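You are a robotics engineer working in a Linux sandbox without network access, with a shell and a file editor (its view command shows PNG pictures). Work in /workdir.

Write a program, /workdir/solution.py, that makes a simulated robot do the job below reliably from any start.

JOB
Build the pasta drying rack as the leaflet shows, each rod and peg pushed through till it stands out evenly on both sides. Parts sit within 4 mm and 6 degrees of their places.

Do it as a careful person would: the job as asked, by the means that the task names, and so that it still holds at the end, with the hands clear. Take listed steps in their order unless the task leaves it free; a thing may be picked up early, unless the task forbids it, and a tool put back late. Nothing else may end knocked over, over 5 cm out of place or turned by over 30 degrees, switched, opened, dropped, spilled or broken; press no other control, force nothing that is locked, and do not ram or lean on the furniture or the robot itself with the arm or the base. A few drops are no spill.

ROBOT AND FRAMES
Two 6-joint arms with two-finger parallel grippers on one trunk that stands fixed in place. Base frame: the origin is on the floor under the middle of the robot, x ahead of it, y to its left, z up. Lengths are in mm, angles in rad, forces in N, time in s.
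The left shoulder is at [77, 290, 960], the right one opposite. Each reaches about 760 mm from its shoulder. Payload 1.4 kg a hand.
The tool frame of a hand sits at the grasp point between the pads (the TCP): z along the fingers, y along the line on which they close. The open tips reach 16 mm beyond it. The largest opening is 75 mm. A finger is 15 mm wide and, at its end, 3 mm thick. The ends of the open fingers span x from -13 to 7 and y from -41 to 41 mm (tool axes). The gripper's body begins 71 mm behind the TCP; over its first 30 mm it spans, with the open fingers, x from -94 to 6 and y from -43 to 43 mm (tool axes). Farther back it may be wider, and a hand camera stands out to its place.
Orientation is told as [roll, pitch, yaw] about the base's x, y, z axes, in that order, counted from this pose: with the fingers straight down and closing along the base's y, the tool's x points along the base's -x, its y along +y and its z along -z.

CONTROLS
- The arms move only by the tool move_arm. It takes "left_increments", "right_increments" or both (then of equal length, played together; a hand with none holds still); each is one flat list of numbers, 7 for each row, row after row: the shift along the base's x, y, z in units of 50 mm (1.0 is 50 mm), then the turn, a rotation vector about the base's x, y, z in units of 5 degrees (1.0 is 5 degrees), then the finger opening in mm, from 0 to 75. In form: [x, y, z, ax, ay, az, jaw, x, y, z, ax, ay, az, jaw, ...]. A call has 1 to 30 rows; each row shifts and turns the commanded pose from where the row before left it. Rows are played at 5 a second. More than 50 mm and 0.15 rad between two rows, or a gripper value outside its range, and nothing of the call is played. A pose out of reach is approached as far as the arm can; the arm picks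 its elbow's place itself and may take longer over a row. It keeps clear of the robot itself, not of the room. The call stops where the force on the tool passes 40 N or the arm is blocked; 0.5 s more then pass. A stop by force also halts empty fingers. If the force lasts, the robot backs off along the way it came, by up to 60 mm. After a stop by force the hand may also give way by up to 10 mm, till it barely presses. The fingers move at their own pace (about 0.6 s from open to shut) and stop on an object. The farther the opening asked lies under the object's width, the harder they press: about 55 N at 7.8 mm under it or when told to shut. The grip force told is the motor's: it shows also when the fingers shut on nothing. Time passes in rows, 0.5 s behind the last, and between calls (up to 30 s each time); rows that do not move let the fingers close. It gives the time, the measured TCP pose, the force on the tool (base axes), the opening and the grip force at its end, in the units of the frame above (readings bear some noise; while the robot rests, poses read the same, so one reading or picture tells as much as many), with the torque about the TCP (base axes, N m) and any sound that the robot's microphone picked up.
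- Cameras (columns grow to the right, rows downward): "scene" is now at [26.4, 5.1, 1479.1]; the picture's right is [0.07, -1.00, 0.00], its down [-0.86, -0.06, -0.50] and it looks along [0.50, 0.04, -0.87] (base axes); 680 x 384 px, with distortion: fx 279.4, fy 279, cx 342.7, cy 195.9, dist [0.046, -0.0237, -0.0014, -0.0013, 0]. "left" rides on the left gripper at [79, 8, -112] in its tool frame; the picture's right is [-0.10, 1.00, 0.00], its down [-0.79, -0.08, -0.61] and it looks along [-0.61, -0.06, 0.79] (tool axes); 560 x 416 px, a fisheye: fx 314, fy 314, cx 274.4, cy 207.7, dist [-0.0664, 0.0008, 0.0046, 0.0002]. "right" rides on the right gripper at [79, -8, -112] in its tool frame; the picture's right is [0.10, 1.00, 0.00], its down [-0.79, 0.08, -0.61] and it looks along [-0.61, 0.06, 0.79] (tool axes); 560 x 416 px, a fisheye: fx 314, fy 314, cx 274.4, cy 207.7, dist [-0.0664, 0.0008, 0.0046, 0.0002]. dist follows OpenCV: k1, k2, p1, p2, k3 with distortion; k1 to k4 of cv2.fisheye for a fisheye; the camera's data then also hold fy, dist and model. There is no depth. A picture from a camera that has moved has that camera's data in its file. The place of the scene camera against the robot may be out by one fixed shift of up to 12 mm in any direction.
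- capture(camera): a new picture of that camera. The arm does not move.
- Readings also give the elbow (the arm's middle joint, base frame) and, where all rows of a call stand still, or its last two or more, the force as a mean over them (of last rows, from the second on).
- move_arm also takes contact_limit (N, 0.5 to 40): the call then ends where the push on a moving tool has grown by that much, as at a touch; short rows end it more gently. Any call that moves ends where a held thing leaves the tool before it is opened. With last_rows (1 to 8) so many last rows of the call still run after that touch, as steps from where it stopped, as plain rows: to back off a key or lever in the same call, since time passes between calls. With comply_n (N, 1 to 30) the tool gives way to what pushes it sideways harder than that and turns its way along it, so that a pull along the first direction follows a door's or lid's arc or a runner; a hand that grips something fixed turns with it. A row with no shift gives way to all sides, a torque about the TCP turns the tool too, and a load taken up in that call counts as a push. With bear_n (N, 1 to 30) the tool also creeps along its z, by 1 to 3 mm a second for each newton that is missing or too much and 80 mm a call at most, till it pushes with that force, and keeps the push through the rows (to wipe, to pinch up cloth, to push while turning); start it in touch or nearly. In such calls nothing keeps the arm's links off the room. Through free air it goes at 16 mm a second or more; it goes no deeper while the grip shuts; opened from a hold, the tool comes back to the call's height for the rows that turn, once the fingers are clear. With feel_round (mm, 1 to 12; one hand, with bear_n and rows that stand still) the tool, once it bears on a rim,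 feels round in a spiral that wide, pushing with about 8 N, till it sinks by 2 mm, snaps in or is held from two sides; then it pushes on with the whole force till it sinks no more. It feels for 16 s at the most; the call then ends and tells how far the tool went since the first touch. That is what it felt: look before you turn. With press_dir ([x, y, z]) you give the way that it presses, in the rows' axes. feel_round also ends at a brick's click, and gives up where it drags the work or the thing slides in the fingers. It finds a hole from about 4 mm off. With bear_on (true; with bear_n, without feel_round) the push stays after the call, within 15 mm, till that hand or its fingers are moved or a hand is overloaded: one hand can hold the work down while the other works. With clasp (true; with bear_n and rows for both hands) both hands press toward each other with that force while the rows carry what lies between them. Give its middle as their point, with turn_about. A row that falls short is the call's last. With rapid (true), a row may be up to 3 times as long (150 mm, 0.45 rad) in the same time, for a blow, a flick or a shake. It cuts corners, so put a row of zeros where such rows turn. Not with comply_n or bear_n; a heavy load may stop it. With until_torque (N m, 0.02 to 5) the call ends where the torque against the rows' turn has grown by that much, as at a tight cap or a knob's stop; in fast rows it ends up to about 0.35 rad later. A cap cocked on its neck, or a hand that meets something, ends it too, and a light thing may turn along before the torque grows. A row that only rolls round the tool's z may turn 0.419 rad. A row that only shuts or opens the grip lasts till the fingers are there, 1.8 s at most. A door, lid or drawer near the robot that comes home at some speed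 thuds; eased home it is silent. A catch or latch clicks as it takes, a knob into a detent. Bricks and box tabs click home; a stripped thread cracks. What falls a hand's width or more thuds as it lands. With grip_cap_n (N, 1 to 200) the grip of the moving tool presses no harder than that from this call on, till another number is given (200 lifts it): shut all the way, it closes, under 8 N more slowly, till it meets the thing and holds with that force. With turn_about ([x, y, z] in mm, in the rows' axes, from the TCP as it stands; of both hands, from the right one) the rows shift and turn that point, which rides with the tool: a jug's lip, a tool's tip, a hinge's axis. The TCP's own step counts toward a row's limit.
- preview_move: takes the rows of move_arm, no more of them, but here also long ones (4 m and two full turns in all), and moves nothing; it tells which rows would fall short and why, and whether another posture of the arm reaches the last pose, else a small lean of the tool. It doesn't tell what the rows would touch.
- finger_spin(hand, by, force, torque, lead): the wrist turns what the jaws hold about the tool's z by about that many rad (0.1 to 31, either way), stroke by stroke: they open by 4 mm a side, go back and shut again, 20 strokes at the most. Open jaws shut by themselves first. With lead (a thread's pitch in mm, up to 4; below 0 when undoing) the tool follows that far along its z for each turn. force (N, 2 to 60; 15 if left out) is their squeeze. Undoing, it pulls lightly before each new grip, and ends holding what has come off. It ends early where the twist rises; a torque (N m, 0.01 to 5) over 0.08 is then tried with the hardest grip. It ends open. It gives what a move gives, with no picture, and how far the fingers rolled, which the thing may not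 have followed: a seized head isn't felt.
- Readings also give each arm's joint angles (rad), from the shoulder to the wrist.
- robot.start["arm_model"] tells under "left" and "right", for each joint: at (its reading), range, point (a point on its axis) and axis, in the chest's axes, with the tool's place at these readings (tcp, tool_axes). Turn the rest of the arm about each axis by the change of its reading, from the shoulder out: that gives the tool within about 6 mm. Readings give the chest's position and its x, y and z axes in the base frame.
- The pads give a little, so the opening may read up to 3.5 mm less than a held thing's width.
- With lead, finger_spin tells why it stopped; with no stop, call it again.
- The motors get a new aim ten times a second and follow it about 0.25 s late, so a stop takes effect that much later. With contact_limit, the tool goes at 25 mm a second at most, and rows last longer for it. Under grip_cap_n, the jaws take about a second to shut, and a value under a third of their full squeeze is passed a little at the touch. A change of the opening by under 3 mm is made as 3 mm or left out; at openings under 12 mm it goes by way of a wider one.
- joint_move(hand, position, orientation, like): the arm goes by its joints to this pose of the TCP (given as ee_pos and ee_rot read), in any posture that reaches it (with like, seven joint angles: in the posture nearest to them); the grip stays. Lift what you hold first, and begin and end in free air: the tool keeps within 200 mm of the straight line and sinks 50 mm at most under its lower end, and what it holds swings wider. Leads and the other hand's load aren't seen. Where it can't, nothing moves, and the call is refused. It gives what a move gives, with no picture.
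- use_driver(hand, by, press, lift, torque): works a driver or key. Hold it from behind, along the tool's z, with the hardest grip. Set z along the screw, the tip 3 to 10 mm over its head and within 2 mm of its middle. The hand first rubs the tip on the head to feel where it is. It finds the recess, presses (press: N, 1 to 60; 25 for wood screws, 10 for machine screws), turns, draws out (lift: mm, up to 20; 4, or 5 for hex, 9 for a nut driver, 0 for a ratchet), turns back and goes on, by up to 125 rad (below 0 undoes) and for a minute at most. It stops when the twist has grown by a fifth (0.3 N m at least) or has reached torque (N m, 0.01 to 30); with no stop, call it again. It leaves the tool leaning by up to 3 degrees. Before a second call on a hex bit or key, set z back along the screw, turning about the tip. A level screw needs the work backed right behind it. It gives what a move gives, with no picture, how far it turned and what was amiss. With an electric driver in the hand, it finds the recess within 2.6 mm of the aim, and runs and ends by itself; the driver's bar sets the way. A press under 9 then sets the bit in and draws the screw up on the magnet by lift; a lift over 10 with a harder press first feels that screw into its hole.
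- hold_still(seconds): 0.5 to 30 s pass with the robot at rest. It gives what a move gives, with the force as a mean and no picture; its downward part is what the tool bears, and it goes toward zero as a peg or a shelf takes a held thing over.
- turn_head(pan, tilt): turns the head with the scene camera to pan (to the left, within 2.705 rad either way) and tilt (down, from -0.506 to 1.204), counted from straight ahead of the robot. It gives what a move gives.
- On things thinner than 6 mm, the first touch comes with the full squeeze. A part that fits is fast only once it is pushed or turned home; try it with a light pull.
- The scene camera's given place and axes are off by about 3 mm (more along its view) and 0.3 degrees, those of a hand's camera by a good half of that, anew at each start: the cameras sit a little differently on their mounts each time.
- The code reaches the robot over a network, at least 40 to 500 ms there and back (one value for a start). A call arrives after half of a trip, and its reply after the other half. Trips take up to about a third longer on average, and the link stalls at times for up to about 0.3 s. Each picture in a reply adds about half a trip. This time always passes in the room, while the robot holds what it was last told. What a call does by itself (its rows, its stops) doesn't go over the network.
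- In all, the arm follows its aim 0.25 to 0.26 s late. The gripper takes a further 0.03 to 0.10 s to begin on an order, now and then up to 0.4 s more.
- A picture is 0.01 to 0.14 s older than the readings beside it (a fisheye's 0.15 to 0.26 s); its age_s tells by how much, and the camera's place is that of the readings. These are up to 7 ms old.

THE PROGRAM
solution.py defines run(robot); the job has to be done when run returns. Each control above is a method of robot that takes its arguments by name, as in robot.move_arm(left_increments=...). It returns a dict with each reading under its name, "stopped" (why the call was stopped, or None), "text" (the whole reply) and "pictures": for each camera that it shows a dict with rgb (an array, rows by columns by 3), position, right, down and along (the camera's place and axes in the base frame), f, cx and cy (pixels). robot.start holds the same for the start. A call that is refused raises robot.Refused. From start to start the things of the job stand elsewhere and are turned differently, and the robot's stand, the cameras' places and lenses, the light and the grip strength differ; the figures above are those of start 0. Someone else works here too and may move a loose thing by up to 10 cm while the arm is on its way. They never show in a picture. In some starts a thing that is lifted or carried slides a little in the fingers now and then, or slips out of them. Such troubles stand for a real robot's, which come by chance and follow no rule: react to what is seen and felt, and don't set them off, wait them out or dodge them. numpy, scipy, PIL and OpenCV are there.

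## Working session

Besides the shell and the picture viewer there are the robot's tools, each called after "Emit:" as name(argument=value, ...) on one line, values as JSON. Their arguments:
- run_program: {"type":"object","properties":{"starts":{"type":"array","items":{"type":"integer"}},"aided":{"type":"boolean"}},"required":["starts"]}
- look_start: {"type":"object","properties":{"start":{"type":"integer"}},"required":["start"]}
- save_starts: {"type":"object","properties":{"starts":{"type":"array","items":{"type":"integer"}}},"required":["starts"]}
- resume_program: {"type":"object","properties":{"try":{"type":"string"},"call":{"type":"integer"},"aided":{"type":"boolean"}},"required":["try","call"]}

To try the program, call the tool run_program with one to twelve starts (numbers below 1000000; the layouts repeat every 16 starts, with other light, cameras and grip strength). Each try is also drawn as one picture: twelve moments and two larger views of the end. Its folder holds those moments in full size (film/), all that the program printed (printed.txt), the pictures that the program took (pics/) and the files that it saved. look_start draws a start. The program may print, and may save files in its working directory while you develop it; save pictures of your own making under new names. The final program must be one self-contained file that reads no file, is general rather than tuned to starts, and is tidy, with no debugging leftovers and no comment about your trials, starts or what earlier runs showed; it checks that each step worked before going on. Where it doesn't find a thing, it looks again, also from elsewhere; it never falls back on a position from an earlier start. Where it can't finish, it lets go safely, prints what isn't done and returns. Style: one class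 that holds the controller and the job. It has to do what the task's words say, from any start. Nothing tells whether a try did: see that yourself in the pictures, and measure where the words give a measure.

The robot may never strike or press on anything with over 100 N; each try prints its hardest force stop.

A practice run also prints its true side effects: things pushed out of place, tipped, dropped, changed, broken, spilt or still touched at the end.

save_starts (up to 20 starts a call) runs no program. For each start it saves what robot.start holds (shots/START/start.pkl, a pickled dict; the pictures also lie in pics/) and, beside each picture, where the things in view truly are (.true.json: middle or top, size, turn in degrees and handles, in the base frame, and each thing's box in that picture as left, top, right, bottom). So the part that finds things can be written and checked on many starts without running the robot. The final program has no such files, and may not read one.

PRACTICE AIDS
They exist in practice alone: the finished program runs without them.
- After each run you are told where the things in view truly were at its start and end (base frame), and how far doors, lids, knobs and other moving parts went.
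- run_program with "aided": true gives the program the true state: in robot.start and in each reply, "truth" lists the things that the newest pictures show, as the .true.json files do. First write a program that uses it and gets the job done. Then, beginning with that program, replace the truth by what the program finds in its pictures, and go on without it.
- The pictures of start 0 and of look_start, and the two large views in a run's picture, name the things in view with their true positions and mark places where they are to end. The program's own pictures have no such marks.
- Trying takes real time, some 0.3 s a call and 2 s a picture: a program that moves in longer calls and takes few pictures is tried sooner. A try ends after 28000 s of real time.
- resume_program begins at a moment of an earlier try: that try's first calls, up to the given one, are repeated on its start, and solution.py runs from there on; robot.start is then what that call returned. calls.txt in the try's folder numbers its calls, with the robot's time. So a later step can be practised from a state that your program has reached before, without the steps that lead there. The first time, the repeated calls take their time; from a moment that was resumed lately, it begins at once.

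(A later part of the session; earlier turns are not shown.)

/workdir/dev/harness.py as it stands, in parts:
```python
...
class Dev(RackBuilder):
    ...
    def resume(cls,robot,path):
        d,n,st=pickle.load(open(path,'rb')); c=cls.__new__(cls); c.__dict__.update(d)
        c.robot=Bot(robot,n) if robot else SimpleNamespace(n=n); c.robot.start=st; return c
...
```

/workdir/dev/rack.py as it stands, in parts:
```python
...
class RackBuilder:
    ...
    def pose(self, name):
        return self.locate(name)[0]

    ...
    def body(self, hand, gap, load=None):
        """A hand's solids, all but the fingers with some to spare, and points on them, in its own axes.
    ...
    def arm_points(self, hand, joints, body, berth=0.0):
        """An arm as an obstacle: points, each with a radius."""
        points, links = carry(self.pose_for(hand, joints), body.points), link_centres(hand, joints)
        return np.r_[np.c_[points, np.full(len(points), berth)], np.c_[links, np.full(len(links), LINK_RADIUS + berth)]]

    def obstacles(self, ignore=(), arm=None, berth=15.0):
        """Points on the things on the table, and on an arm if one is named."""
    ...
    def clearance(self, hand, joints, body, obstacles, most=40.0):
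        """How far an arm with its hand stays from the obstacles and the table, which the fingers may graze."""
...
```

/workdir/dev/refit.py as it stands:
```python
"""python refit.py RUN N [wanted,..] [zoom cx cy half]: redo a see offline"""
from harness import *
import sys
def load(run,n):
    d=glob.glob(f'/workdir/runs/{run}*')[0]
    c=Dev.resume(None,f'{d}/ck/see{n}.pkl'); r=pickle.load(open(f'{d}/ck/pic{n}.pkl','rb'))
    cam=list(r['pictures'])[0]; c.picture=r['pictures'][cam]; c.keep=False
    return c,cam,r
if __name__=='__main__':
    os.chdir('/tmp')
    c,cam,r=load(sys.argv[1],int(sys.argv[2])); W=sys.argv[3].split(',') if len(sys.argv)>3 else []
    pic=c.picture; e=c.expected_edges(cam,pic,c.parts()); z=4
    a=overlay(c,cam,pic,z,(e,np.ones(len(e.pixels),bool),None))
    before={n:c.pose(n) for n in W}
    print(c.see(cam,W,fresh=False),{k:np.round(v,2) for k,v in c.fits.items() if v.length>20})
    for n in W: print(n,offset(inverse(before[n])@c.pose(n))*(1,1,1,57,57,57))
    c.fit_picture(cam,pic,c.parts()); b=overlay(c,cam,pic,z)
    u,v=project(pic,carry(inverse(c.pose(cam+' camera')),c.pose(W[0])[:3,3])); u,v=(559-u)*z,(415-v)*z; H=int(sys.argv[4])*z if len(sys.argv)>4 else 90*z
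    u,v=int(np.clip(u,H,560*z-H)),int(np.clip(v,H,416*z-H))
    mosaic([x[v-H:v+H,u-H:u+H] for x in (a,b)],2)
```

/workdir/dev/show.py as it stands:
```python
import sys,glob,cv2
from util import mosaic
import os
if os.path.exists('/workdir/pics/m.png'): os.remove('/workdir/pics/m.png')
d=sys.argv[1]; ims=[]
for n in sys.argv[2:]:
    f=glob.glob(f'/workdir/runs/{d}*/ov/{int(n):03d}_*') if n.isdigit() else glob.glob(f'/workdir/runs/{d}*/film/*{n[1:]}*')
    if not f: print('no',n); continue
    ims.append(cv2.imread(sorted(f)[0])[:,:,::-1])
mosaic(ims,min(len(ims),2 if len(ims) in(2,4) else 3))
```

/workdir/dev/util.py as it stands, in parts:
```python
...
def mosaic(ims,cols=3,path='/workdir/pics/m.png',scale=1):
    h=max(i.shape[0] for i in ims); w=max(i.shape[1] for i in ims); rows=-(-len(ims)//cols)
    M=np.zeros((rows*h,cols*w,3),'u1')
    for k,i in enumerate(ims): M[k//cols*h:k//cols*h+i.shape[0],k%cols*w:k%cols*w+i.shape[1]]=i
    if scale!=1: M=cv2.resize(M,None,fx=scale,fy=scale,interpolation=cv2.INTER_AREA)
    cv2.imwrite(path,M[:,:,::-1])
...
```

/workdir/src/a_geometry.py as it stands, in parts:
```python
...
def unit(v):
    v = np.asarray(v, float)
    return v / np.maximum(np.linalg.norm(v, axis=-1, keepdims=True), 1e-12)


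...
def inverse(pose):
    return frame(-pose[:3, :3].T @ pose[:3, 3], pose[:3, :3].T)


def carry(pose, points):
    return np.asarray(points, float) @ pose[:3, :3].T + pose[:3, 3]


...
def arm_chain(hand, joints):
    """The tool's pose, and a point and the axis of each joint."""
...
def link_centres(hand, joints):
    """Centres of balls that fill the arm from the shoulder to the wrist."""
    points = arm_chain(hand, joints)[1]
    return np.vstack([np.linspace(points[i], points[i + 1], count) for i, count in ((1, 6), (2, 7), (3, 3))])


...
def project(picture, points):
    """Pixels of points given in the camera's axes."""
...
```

```bash
cd /workdir && grep -e Trouble -e DONE -e inspect -e drive -e STOP -e TEXT runs/027_start33/log.txt | awk -F'[][]' '($2+0)>417 || $1!=""' | cut -c1-110 | awk '/drive/{printf "%s d%.0f/%.0f/%.1f ",$1,$3,$4,$5; next}{print}'; echo; echo ======; grep -e Trouble -e DONE -e inspect -e drive -e STOP -e TEXT -e spots -e closed runs/027_start34/log.txt | sed 's/np.float64//g' | cut -c1-130 | awk '/drive/{printf "%s d%.0f/%.0f/%.1f ",$1,$3,$4,$5; next}{print}'
```

```text
Trouble: the upright 1 slipped out of the fingers.
Trouble: the upright 1 cannot be seen in the expected place.
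Trouble: no free way for the right hand.
Trouble: the peg 0 jams.
[450] d117/0/111.0 [453] d83/-4/88.4 [456] d59/-0/59.8 [459] d30/0/30.3 [462] d0/1/-1.2 [465] inspect rod 0 [] [  0.94 510.62  22.62]
[466] inspect rod 0 [] [  0.94 355.72   6.22]
[466] DONE rod 0 t=1087 real=696
[500] d103/0/103.6 [503] d69/0/68.7 [506] d34/0/35.4 [509] d0/1/0.4 [512] inspect rod 3 [] [  0.98 352.13   6.28]
[513] inspect rod 3 [] [  0.88 373.48  10.44]
[513] DONE rod 3 t=1195 real=766
[545] d104/0/103.3 [548] d69/-0/68.7 [551] d34/-1/34.6 [554] d0/-0/1.5 [557] d0/1/0.5 [560] inspect rod 2 [] [  0.75 356.38   8.55]
[561] inspect rod 2 [] [  0.94 169.57   8.93]
[565] inspect rod 2 [] [  0.97 368.08  34.71]
[565] DONE rod 2 t=1314 real=849
[599] d104/0/103.1 [602] d69/-0/69.4 [605] d35/-0/35.2 [608] d0/0/1.2 [611] inspect rod 4 [] [  0.71 373.82  16.6 ]
[612] inspect rod 4 [] [  0.83 326.18   5.07]
[612] DONE rod 4 t=1427 real=943
[648] d103/0/102.4 [651] d68/-0/68.9 [654] d34/-0/35.8 [657] d0/1/-0.6 [660] inspect rod 1 [] [  0.95 294.46  10.32]
[661] inspect rod 1 [] [  0.92 402.34  14.61]
[661] DONE rod 1 t=1572 real=1066
[662] inspect peg 0 [] [ 0.96 92.52  9.99]
[663] inspect peg 0 [] [0. 0. 0.]
[663] DONE peg 0 t=1572 real=1069
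[664] inspect peg 1 [] [  1.   110.65   7.22]
[665] inspect peg 1 [] [ 0.63 53.07  3.49]
[665] DONE peg 1 t=1572 real=1072
[666] inspect rod 0 [] [  0.83 380.76   7.62]
[667] inspect rod 0 [] [ 0.89 55.55 -1.53]
[669] inspect rod 0 [] [  0.84 364.66  25.58]
[669] DONE rod 0 t=1588 real=1081
[670] inspect rod 3 [] [  0.92 333.08   6.08]
[671] inspect rod 3 [] [ 1.   14.25  1.79]
[673] inspect rod 3 [] [  0.88 401.56  -4.88]
[677] inspect rod 3 [] [  0.89 454.4   30.81]
[677] DONE rod 3 t=1614 real=1098
[678] inspect rod 2 [] [  0.98 436.75  29.29]
[679] inspect rod 2 [] [  0.92 261.96  11.13]
[679] DONE rod 2 t=1614 real=1102
[680] inspect rod 4 [] [  0.99 343.97  26.32]
[681] inspect rod 4 [] [  0.75 170.2   -0.15]
[681] DONE rod 4 t=1614 real=1105
[682] inspect rod 1 [] [  0.98 237.52  23.  ]
[683] inspect rod 1 [] [ 0.72 16.52  2.43]
[683] DONE rod 1 t=1614 real=1108

======
[6] spots base 0 [(0.86)]
[6] spots beam 0 [(0.89)]
[6] spots upright 0 [(0.87), (0.85)]
[6] spots rod 0 [(0.92), (0.9), (0.89), (0.87), (0.81)]
[8] spots peg 0 [(0.31), (0.3)]
[8] spots peg 1 [(0.64), (0.61)]
[11] spots peg 0 [(0.19)]
[11] spots peg 1 [(0.53)]
[14] spots peg 0 [(0.64)]
[23] closed upright 0 35.5
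[44] d-4/0/0.2 [47] inspect upright 0 [] [  0.86 640.66   0.  ]
[48] inspect upright 0 [] [  0.77 906.28   0.  ]
[57] closed upright 0 21.4
[69] inspect upright 0 [] [  0.88 630.51   0.  ]
[70] inspect upright 0 [] [  0.97 425.02   0.  ]
[70] DONE upright 0 t=196 real=123
[79] closed upright 1 35.5
[80] TEXT stopped in row 8 (left hand): the held thing left the tool; the commanded pose is now the measured one
[80] STOPPED move_arm stopped in row 8 (left hand): the held thing left the tool; the commanded pose is now the measured one
Trouble: the upright 1 slipped out of the fingers.
[82] spots upright 0 [(0.9)]
[93] closed upright 1 35.5
[114] d-4/0/-0.0 [117] inspect upright 1 [] [  0.95 581.29   0.  ]
[118] inspect upright 1 [] [  0.97 379.99   0.  ]
[118] DONE upright 1 t=323 real=197
[128] closed beam 39.8
[158] d28/0/29.4 [161] d13/1/12.6 [164] d-4/1/0.1 [167] inspect beam [] [  0.94 474.72   0.  ]
[168] inspect beam [] [  0.88 736.06   0.  ]
[168] DONE beam t=431 real=267
Trouble: the peg 0 cannot be seen in the expected place.
[182] spots peg 0 [(0.64), (0.61)]
[190] closed peg 1 8.3
[212] inspect peg 1 [] [  0.87 160.19  11.95]
[213] inspect peg 1 [] [ 0.76 50.1  -4.11]
[216] inspect peg 1 [] [  0.84 194.27 -11.28]
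[218] inspect peg 1 [] [ 0.79 93.83 -0.98]
[220] inspect peg 1 [] [  0.82 176.91  -6.12]
[222] inspect peg 1 [] [ 0.55 72.47  6.27]
Trouble: cannot see how far the peg 1 has gone in.
[226] inspect peg 1 [] [ 0.69 51.31 -3.34]
[227] inspect peg 1 [] [0. 0. 0.]
[230] inspect peg 1 [] [  0.9  148.78  10.49]
[233] inspect peg 1 [] [  0.62 119.04  10.1 ]
[242] closed peg 1 8.5
[255] d17/0/17.2 [258] d0/0/3.7 [262] d0/3/-2.9 [265] d0/1/-2.9 [268] d0/-1/-2.8 [271] d0/-3/0.9 [274] inspect peg 1 [] [  1.   171.75  25.78]
[275] inspect peg 1 [] [ 0.69 73.95 14.74]
[275] DONE peg 1 t=692 real=421
[285] closed peg 0 8.8
[304] inspect peg 0 [] [  0.87 160.19  12.11]
[305] inspect peg 0 [] [ 0.88 81.29 -9.81]
[308] inspect peg 0 [] [  0.8  166.88 -10.48]
[310] inspect peg 0 [] [ 0.84 54.75  1.61]
[312] inspect peg 0 [] [  0.79 163.83   5.97]
[314] inspect peg 0 [] [ 0.68 37.71 -7.19]
Trouble: cannot see how far the peg 0 has gone in.
[319] inspect peg 0 [] [0. 0. 0.]
[320] inspect peg 0 [] [0. 0. 0.]
[322] inspect peg 0 [] [  0.78 171.5    8.64]
[330] closed peg 0 8.3
[343] d17/0/18.9 [346] d9/1/9.4 [349] d0/1/-0.6 [352] inspect peg 0 [] [ 0.67 59.86  5.11]
[353] inspect peg 0 [] [ 0.44 39.34  0.02]
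[356] inspect peg 0 [] [ 1.   75.89 21.1 ]
[356] DONE peg 0 t=898 real=554
[366] closed rod 4 10.7
[387] d103/0/101.2 [390] d67/-1/67.6 [393] d34/-1/34.3 [396] d0/-1/0.6 [399] inspect rod 4 [] [  0.94 354.65   8.57]
[400] inspect rod 4 [] [  0.93 268.11   3.6 ]
Trouble: no free way for the right hand.
[405] inspect rod 4 [] [  0.85 134.33   3.59]
[406] inspect rod 4 [] [ 0.93 27.36  3.55]
[409] inspect rod 4 [] [  0.98 399.89  26.51]
[409] DONE rod 4 t=1022 real=638
[417] closed rod 0 10.7
[438] d104/0/105.9 [441] d71/2/70.6 [444] d35/2/34.0 [447] d0/1/0.1 [450] inspect rod 0 [] [  0.94 356.16   8.66]
[451] inspect rod 0 [] [  0.82 495.89  24.74]
[451] DONE rod 0 t=1104 real=700
[462] closed rod 1 10.7
[491] d103/0/102.5 [494] d68/-0/69.1 [497] d35/0/35.6 [500] d0/1/0.5 [503] inspect rod 1 [] [  0.9  415.54  20.7 ]
[504] inspect rod 1 [] [  0.91 365.74  11.92]
[504] DONE rod 1 t=1222 real=779
[515] closed rod 3 10.7
[552] d104/0/103.1 [555] d69/-1/68.2 [558] d34/-1/35.8 [561] d0/0/0.1 [564] inspect rod 3 [] [  0.98 347.91   8.79]
[565] inspect rod 3 [] [  0.81 337.15  13.5 ]
[565] DONE rod 3 t=1341 real=875
[575] closed rod 2 10.6
[580] TEXT left hand out of reach, approached as far as the arm can: row 24 (row 24: the arm would meet the other arm; short by 18
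[581] TEXT left hand out of reach, approached as far as the arm can: row 1 (row 1: the arm would meet the other arm; short by 10.0
[582] TEXT left hand out of reach, approached as far as the arm can: row 1 (row 1: the arm would meet the other arm; short by 11.0
[583] TEXT left hand out of reach, approached as far as the arm can: row 1 (row 1: the arm would meet the other arm; short by 11.0
[584] TEXT left hand out of reach, approached as far as the arm can: row 1 (row 1: the arm would meet the other arm; short by 11.0
Trouble: the left arm did not get to its goal.
[588] TEXT the left upper arm leant on something, up to 8 N
[591] TEXT the left upper arm leant on something, up to 4 N
[610] d104/0/103.9 [613] d69/-0/69.0 [616] d34/-1/35.3 [619] d0/-0/-0.0 [622] inspect rod 2 [] [  1.   263.85  17.28]
[623] inspect rod 2 [] [  0.83 328.87  21.22]
[623] DONE rod 2 t=1496 real=1011
[624] inspect peg 1 [] [0. 0. 0.]
[625] inspect peg 1 [] [ 0.66 58.52  5.79]
[629] inspect peg 1 [] [  0.58 106.81  12.88]
[629] DONE peg 1 t=1515 real=1021
[630] inspect peg 0 [] [ 0.91 47.96 13.19]
[631] inspect peg 0 [] [ 0.5  58.98  0.7 ]
[631] DONE peg 0 t=1515 real=1024
[632] inspect rod 4 [] [  1.   316.78  11.92]
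[633] inspect rod 4 [] [  0.73 215.85  13.12]
[633] DONE rod 4 t=1515 real=1026
[634] inspect rod 0 [] [  0.94 308.76  12.08]
[635] inspect rod 0 [] [  0.58 278.76   3.17]
[637] inspect rod 0 [] [  0.9  611.71  26.34]
[637] DONE rod 0 t=1527 real=1033
[638] inspect rod 1 [] [  0.97 302.74  13.5 ]
[639] inspect rod 1 [] [  0.81 310.28  20.33]
[639] DONE rod 1 t=1527 real=1036
[640] inspect rod 3 [] [  1.   246.68  13.55]
[641] inspect rod 3 [] [  0.73 320.05  20.23]
[641] DONE rod 3 t=1527 real=1039
[642] inspect rod 2 [] [ 1.   90.77  5.31]
[643] inspect rod 2 [] [  0.94 328.45  21.18]
[643] DONE rod 2 t=1527 real=1042
```

```bash
cd /workdir && awk -F'[][]' '($2+0)>=575 && ($2+0)<=594' runs/027_start34/log.txt | cut -c1-330; sed -n 575,596p runs/027_start34/calls.txt; ls runs/027_start34/film; cd dev; cat > t19.py <<'E'
from refit import *
d=glob.glob('/workdir/runs/027_start34')[0]
ns=sorted(int(os.path.basename(f)[3:-4]) for f in glob.glob(d+'/ck/see*.pkl'))
for n in ns:
    if 570<=n<=596:
        c=Dev.resume(None,f'{d}/ck/see{n}.pkl')
        print(n,*[f"{h[0]} {c.arms[h].joints} tcp {c.pose(h)[:3,3].round()} {c.arms[h].holds}" for h in HANDS])
        L=[link_centres(h,c.arms[h].joints) for h in HANDS]
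        D=cdist(*L); print('   links',D.min().round(),np.unravel_index(D.argmin(),D.shape),[round(c.clearance(h,c.arms[h].joints,c.body(h,c.arms[h].gap,c.load(h)),c.obstacles([c.arms[h].holds],OTHER[h],0),99)) for h in HANDS], c.reading['left_elbow'])
E
python t19.py
```

```text
[575] closed rod 2 10.6
[580] TEXT left hand out of reach, approached as far as the arm can: row 24 (row 24: the arm would meet the other arm; short by 18.0 mm and 0.07 rad) / the left upper arm leant on something, up to 7 N
[581] TEXT left hand out of reach, approached as far as the arm can: row 1 (row 1: the arm would meet the other arm; short by 10.0 mm and 0.035 rad)
[582] TEXT left hand out of reach, approached as far as the arm can: row 1 (row 1: the arm would meet the other arm; short by 11.0 mm and 0.035 rad)
[583] TEXT left hand out of reach, approached as far as the arm can: row 1 (row 1: the arm would meet the other arm; short by 11.0 mm and 0.035 rad)
[584] TEXT left hand out of reach, approached as far as the arm can: row 1 (row 1: the arm would meet the other arm; short by 11.0 mm and 0.035 rad)
[584] tip rod 2 [ -0.6  -27.71   0.88] [0.11 0.   0.17] [2.07 2.42 4.63]
[585] tip rod 2 [ -0.23 -27.64   1.21] [0.13 0.   0.2 ] [2.07 2.42 4.63]
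[588] TEXT the left upper arm leant on something, up to 8 N
[590] sight ['rod 2', 'beam'] [] [0.69 0.47 0.36]
[591] TEXT the left upper arm leant on something, up to 4 N
[592] sight ['rod 2', 'beam'] [] [0.54 0.46 0.22]
[594] see left bae:0.98/415 bem:0.88/752 up1:0.75/262 ro2:0.84/585 ro3:0.75/322 pe0:0.49/53
[594] sight ['rod 2', 'beam'] [] [0.23 0.36 0.15]
575 1374.6 s move_arm
576 1377.0 s move_arm
577 1402.3 s move_arm
578 1408.5 s move_arm
579 1408.8 s capture
580 1418.3 s move_arm
581 1419.3 s move_arm
582 1420.3 s move_arm
583 1421.4 s move_arm
584 1422.5 s move_arm
585 1428.9 s move_arm
586 1430.5 s move_arm
587 1430.8 s capture
588 1441.6 s move_arm
589 1442.6 s move_arm
590 1442.9 s capture
591 1448.7 s move_arm
592 1449.0 s capture
593 1458.7 s move_arm
594 1458.9 s capture
595 1462.0 s move_arm
596 1462.3 s capture
00_0s.png
01_51s.png
02_116s.png
03_172s.png
04_234s.png
05_343s.png
06_530s.png
07_729s.png
08_907s.png
09_1072s.png
10_1321s.png
11_1546s.png
570 l [ 0.62  0.08  1.56  1.31 -0.06  0.66] tcp [ 301.  481. 1018.] None r [-0.55  0.55  1.79  0.52 -0.1   1.03] tcp [ 427. -504.  817.] None
   links 622.0 (np.int64(0), np.int64(0)) [90, 24] [93.0, 324.1, 1222.9]
573 l [ 0.62  0.08  1.56  1.31 -0.06  0.67] tcp [ 301.  481. 1018.] None r [-0.56  0.6   1.8   0.45 -0.11  1.03] tcp [ 431. -510.  795.] None
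   links 622.0 (np.int64(0), np.int64(0)) [90, 11] [94.2, 324.0, 1223.0]
579 l [ 0.62  0.08  1.56  1.31 -0.06  0.67] tcp [ 301.  481. 1018.] None r [ 1.39  0.72  1.51 -0.03 -0.91 -0.91] tcp [305. 193. 949.] rod 2
   links 153.0 (np.int64(1), np.int64(15)) [90, 26] [94.2, 324.0, 1223.0]
587 l [ 0.62  0.06  1.58  1.31 -0.08  0.69] tcp [ 298.  477. 1017.] None r [ 1.39  0.72  1.52 -0.04 -0.91 -0.92] tcp [305. 192. 947.] rod 2
   links 153.0 (np.int64(1), np.int64(15)) [95, 27] [89.0, 321.0, 1223.9]
590 l [-0.46  0.29  1.32  1.38 -0.47  1.89] tcp [ 392.  103. 1021.] None r [ 1.39  0.72  1.52 -0.05 -0.91 -0.91] tcp [305. 191. 946.] rod 2
   links 122.0 (np.int64(1), np.int64(15)) [51, 20] [146.0, 258.0, 1212.7]
592 l [-0.48  0.12  1.47  1.28 -0.51  1.57] tcp [ 360.  103. 1039.] None r [ 1.39  0.72  1.52 -0.05 -0.91 -0.92] tcp [306. 191. 944.] rod 2
   links 129.0 (np.int64(1), np.int64(15)) [46, 26] [107.2, 275.0, 1221.9]
594 l [-0.55  0.08  1.48  1.13 -0.24 -0.48] tcp [ 326.   73. 1057.] None r [ 1.39  0.72  1.53 -0.05 -0.91 -0.92] tcp [305. 191. 943.] rod 2
   links 130.0 (np.int64(1), np.int64(15)) [55, 25] [95.0, 278.9, 1222.9]
596 l [-0.55  0.08  1.48  1.13 -0.24 -0.48] tcp [ 327.   73. 1057.] None r [ 1.38  0.64  1.69 -0.15 -0.9  -0.93] tcp [307. 166. 944.] rod 2
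   links 153.0 (np.int64(1), np.int64(15)) [56, 3] [95.0, 278.9, 1222.9]
```

```bash
cd /workdir/dev && head -22 ../runs/027_start35/log.txt | cut -c1-150 | sed 's/np.float64//g'; head -22 ../runs/027_start34/log.txt | cut -c1-150| sed 's/np.float64//g'; ls ../runs/027_start35/ov | head -8; ls ../runs/027_start35/pics | head -12; python - <<'E'
from util import *
ims=[]
for r,ns in (('027_start35',(8,10,12)),('027_start34',(8,11,14))):
    for n in ns:
        f=glob.glob(f'/workdir/runs/{r}/ov/{n:03d}_*')
        print(f)
        if f: ims.append(cv2.imread(f[0])[:,:,::-1])
mosaic(ims)
E
```

```text
[6] spots base 0 [(0.92)]
[6] spots beam 0 [(0.91)]
[6] spots upright 0 [(0.87), (0.84)]
[6] spots rod 0 [(0.88), (0.87), (0.86), (0.82), (0.8)]
[8] spots peg 0 [(0.31), (0.2)]
[8] spots peg 1 [(0.72), (0.67)]
[8] see left bae:1.00/570 bem:0.94/438 pe0:0.71/73 pe1:0.42/62
[10] spots peg 0 [(0.24)]
[10] spots peg 1 [(0.53)]
[12] spots peg 0 [(0.18)]
[12] spots peg 1 [(0.4)]
[15] see right bae:1.00/680 ro0:1.00/532 ro1:1.00/469 pe0:0.44/93
[15] spots peg 0 [(0.72)]
[15] see right bae:1.00/680 ro0:1.00/531 ro1:1.00/473 pe0:0.40/92 pe1:0.68/112
[17] tip upright 0 [-322.87  274.22  -11.12] [55.32 87.58 87.55] [0.42 0.42 0.46]
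[23] grasp upright 0 25 [-0.85 -0.46 -0.83]
[24] grasp upright 0 0 [0.1  0.05 0.1 ]
[25] closed upright 0 35.4
[32] grasp upright 0 25 [ 1.18  0.79 -0.17]
[33] grasp upright 0 0 [ 0.53  0.37 -0.22]
[34] closed upright 0 35.5
[44] sight ['upright 0', 'base'] [] [0.47 0.42 0.48]
[6] spots base 0 [(0.86)]
[6] spots beam 0 [(0.89)]
[6] spots upright 0 [(0.87), (0.85)]
[6] spots rod 0 [(0.92), (0.9), (0.89), (0.87), (0.81)]
[8] spots peg 0 [(0.31), (0.3)]
[8] spots peg 1 [(0.64), (0.61)]
[8] see right bae:0.98/626 bem:0.99/906 up0:0.99/459 up1:0.99/488 pe0:0.48/101
[11] spots peg 0 [(0.19)]
[11] spots peg 1 [(0.53)]
[14] spots peg 0 [(0.64)]
[14] tip upright 0 [ 242.92 -348.28  -10.73] [ 70.47 -67.38 -67.31] [0.54 0.47 0.5 ]
[20] grasp upright 0 25 [ 3.46 -0.87 -1.29]
[21] grasp upright 0 0 [-0.22  0.31  2.17]
[22] grasp upright 0 0 [ 0.75 -0.23  0.66]
[23] closed upright 0 35.5
[29] sight ['upright 0', 'base'] [] [0.57 0.25 0.35]
[32] sight ['upright 0', 'base'] [] [0.33 0.26 0.27]
[35] tip upright 0 [-3.53  2.03  0.83] [0.45 0.82 0.35] [0.41 0.33 0.23]
[38] tip upright 0 [ 0.93  0.19 -0.24] [0.24 0.09 0.08] [0.33 0.29 0.21]
[41] tip upright 0 [  0.44   0.12 -12.98] [-0.05 -0.15  0.06] [0.51 0.44 0.25]
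[44] tip upright 0 [  0.3   -0.1  -19.82] [-0.22 -0.09  0.01] [0.42 0.39 0.24]
[44] drive -4.0 0.0 0.18218714125400481
008_left.jpg
010_left.jpg
012_left.jpg
015_right.jpg
017_right.jpg
020_left.jpg
023_left.jpg
030_right.jpg
000_left.json
000_left.png
000_right.json
000_right.png
000_scene.json
000_scene.png
002_scene.json
002_scene.png
008_scene.json
008_scene.png
011_left.json
011_left.png
['/workdir/runs/027_start35/ov/008_left.jpg']
['/workdir/runs/027_start35/ov/010_left.jpg']
['/workdir/runs/027_start35/ov/012_left.jpg']
['/workdir/runs/027_start34/ov/008_right.jpg']
['/workdir/runs/027_start34/ov/011_left.jpg']
['/workdir/runs/027_start34/ov/014_right.jpg']
```

View /workdir/pics/m.png

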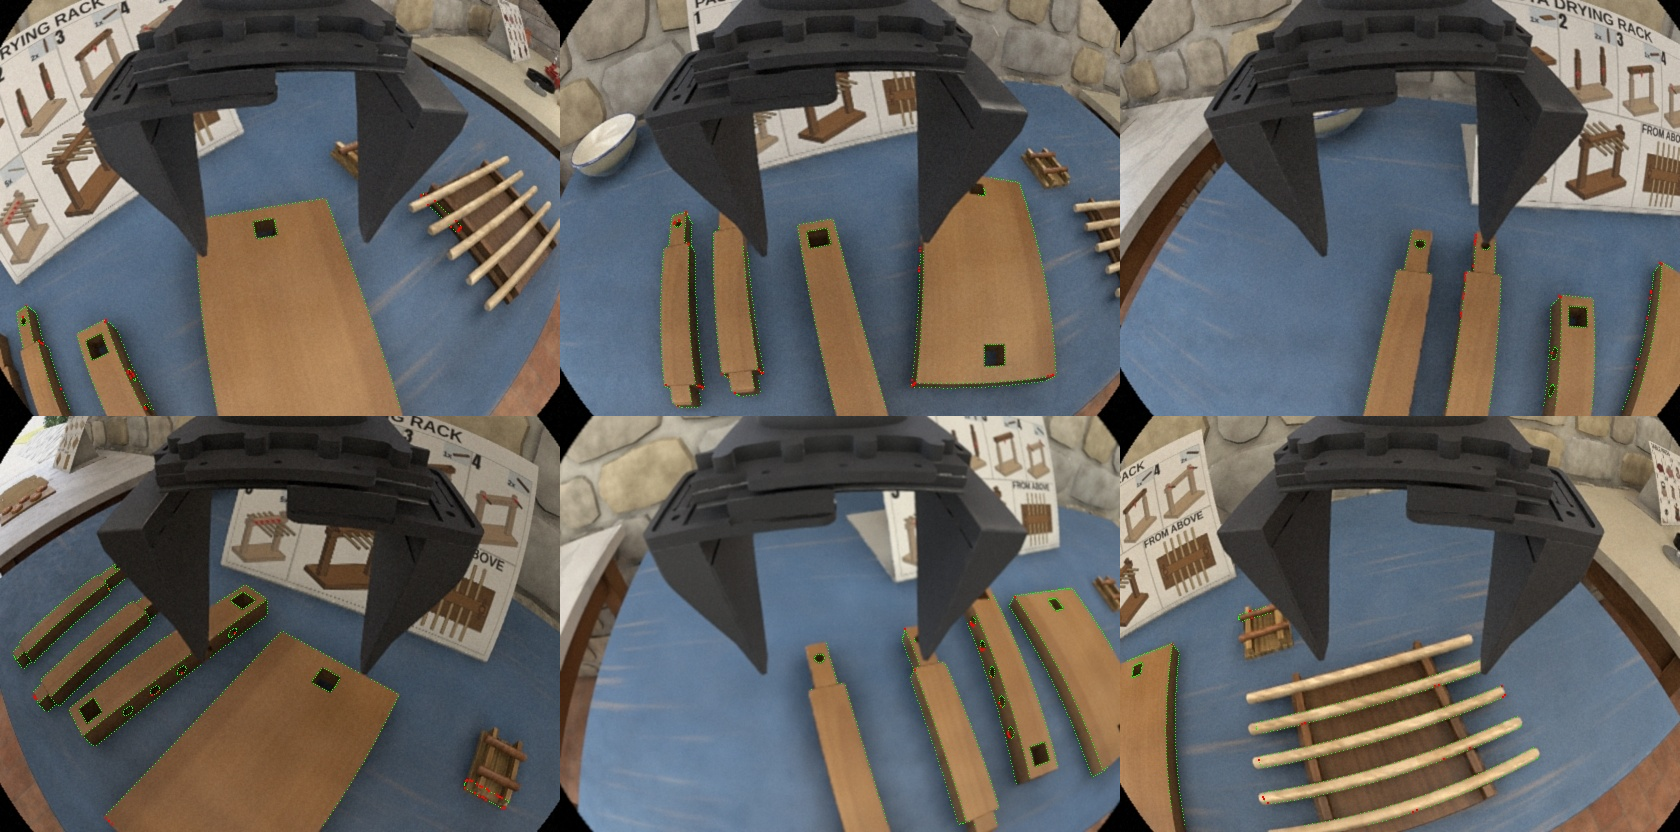

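```bash
cd /workdir/dev; cat > t19.py <<'E'
from refit import *
d=glob.glob('/workdir/runs/027_start34')[0]
for n in (587,590,592,594):
    c=Dev.resume(None,f'{d}/ck/see{n}.pkl')
    P=arm_chain('left',c.arms['left'].joints)[1]
    U=np.linspace(P[1],P[2],40)
    b=c.body('right',c.arms['right'].gap,c.load('right'))
    pts=c.arm_points('right',c.arms['right'].joints,b)
    D=cdist(U,pts[:,:3])-pts[:,3]; i,j=np.unravel_index(D.argmin(),D.shape)
    print(n,D.min().round(),i,pts[j],carry(inverse(c.pose('right')),pts[j,:3]),U[i])
    print(carry(c.pose('right rod 2'[6:]),[(0,-130,0),(0,130,0)]))
E
python t19.py; python show.py 027_start34 579 587 590 592 594 596
```

```text
587 108.0 7 [ 146.39  175.9  1009.97   45.  ] [ -40.22   -3.84 -166.74] [  78.66  313.32 1007.29]
[[311.93 218.91 943.65]
 [331.19 -40.37 945.48]]
590 74.0 12 [ 146.49  175.26 1008.94   45.  ] [ -40.22   -3.82 -166.76] [  98.78  280.86 1037.83]
[[311.98 218.13 942.34]
 [331.08 -41.16 944.48]]
592 84.0 9 [ 146.55  175.29 1008.17   45.  ] [ -40.7    -4.48 -167.84] [  84.39  287.21 1020.45]
[[313.56 218.65 939.95]
 [331.52 -40.7  943.47]]
594 85.0 8 [ 146.21  175.21 1007.2    45.  ] [ -40.52   -4.74 -167.65] [  80.63  287.25 1013.99]
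[[312.78 218.51 938.78]
 [331.28 -40.8  943.1 ]]
```

View /workdir/pics/m.png

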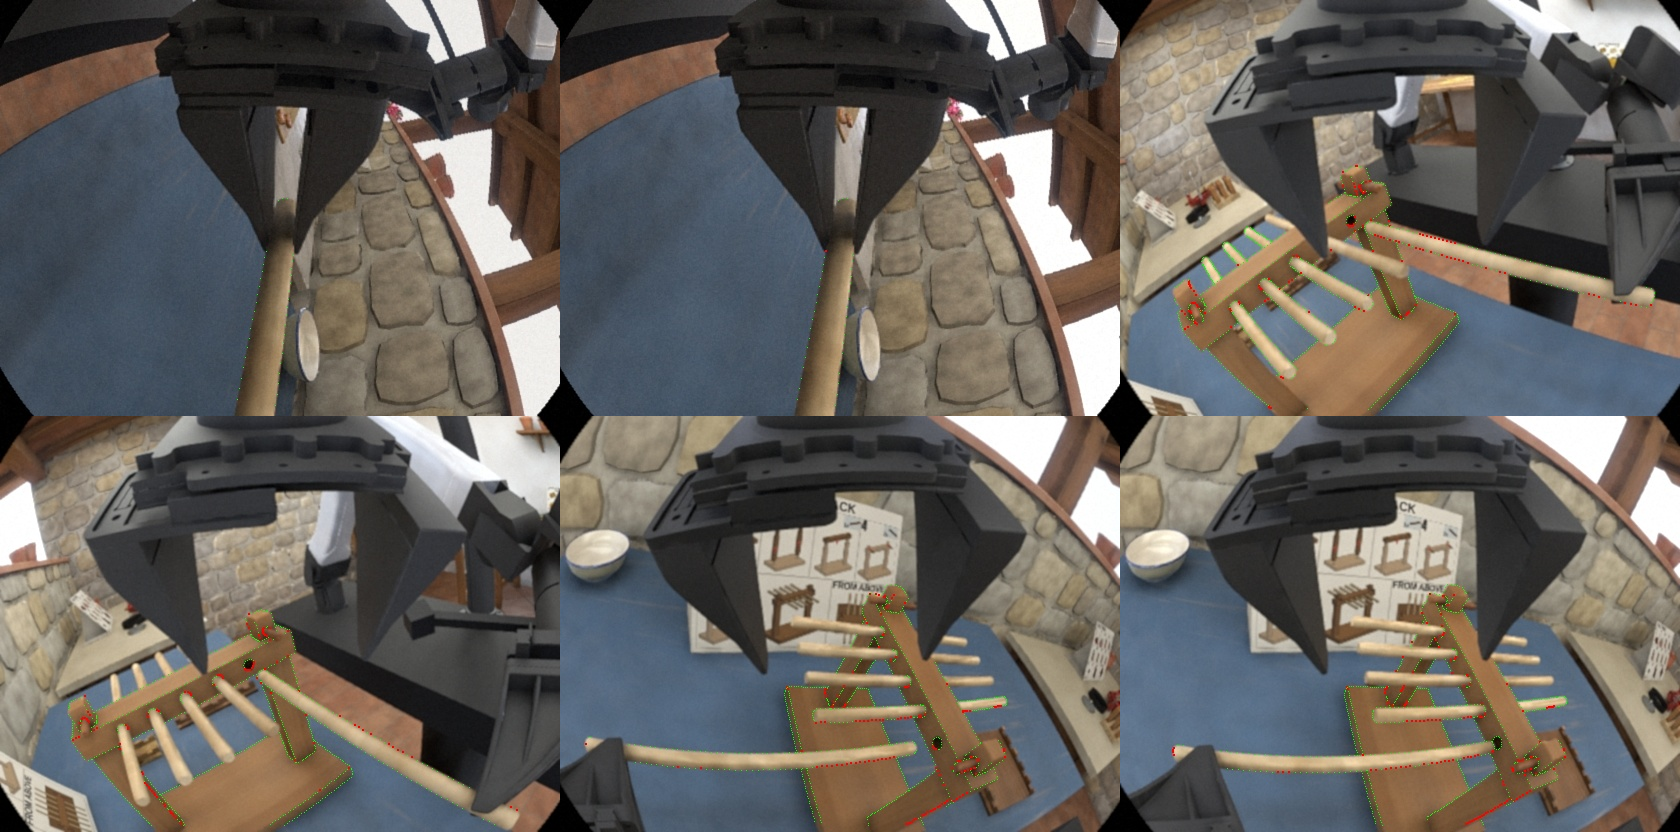

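View /workdir/runs/027_start34/film/10_1321s.png

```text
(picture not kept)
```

```bash
cd /workdir/dev; grep -n ' 132[01]\.' ../runs/027_start34/calls.txt; cat > t20.py <<'E'
from refit import *
d=glob.glob('/workdir/runs/027_start34')[0]
def draw(c,cam,pic,im,z=1):
    into=inverse(c.pose(cam+' camera'))
    for h in HANDS:
        j=c.arms[h].joints+c.arms[h].errors
        _,P,A=arm_chain(h,j)
        L=np.vstack([link_centres(h,j),P[4]+55*A[4]])
        L=carry(c.frames[h+' root'].pose,L)
        for k,p in enumerate(carry(into,L)):
            if p[2]<60: continue
            u=unit(np.cross(p,EX)); v=unit(np.cross(p,u))
            ring=p+45*(np.cos(np.arange(40)*.157)[:,None]*u+np.sin(np.arange(40)*.157)[:,None]*v)
            cv2.polylines(im,[(project(pic,ring)*z).astype(np.int32)],True,(0,255,0) if k<16 else (255,0,0),1)
        b=c.body(h,c.arms[h].gap); q=carry(into@c.pose(h),b.points); q=q[q[:,2]>40]
        if h!=cam:
            for u,v in (project(pic,q)*z).astype(int): cv2.circle(im,(u,v),1,(255,255,0),-1)
    return im
ims=[]
c0,cam,r=load('027_start34',552)
f=sorted(glob.glob(d+'/pics/*_scene.json'))[-1]; print(f)
import json; J=json.load(open(f)); print(J.keys())
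pic=dict(J); pic.setdefault('model','pinhole'); pic['rgb']=np.zeros((384,680,3))
im=cv2.imread(d+'/film/10_1321s.png')[:,:,::-1][19:380]; im=cv2.resize(im,(1020,576))
ims.append(draw(c0,'scene',pic,np.ascontiguousarray(im),1.5))
for n in (579,590,592):
    c,cam,r=load('027_start34',n); im=cv2.resize(c.picture['rgb'],None,fx=1.4,fy=1.4)
    ims.append(draw(c,cam,c.picture,im,1.4)[::-1,::-1])
mosaic(ims,2)
E
python t20.py
```

```text
549:549 1321.2 s move_arm
/workdir/runs/027_start34/pics/213_scene.json
dict_keys(['position', 'right', 'down', 'along', 'f', 'cx', 'cy', 'fy', 'dist', 'model', 'age_s'])
```

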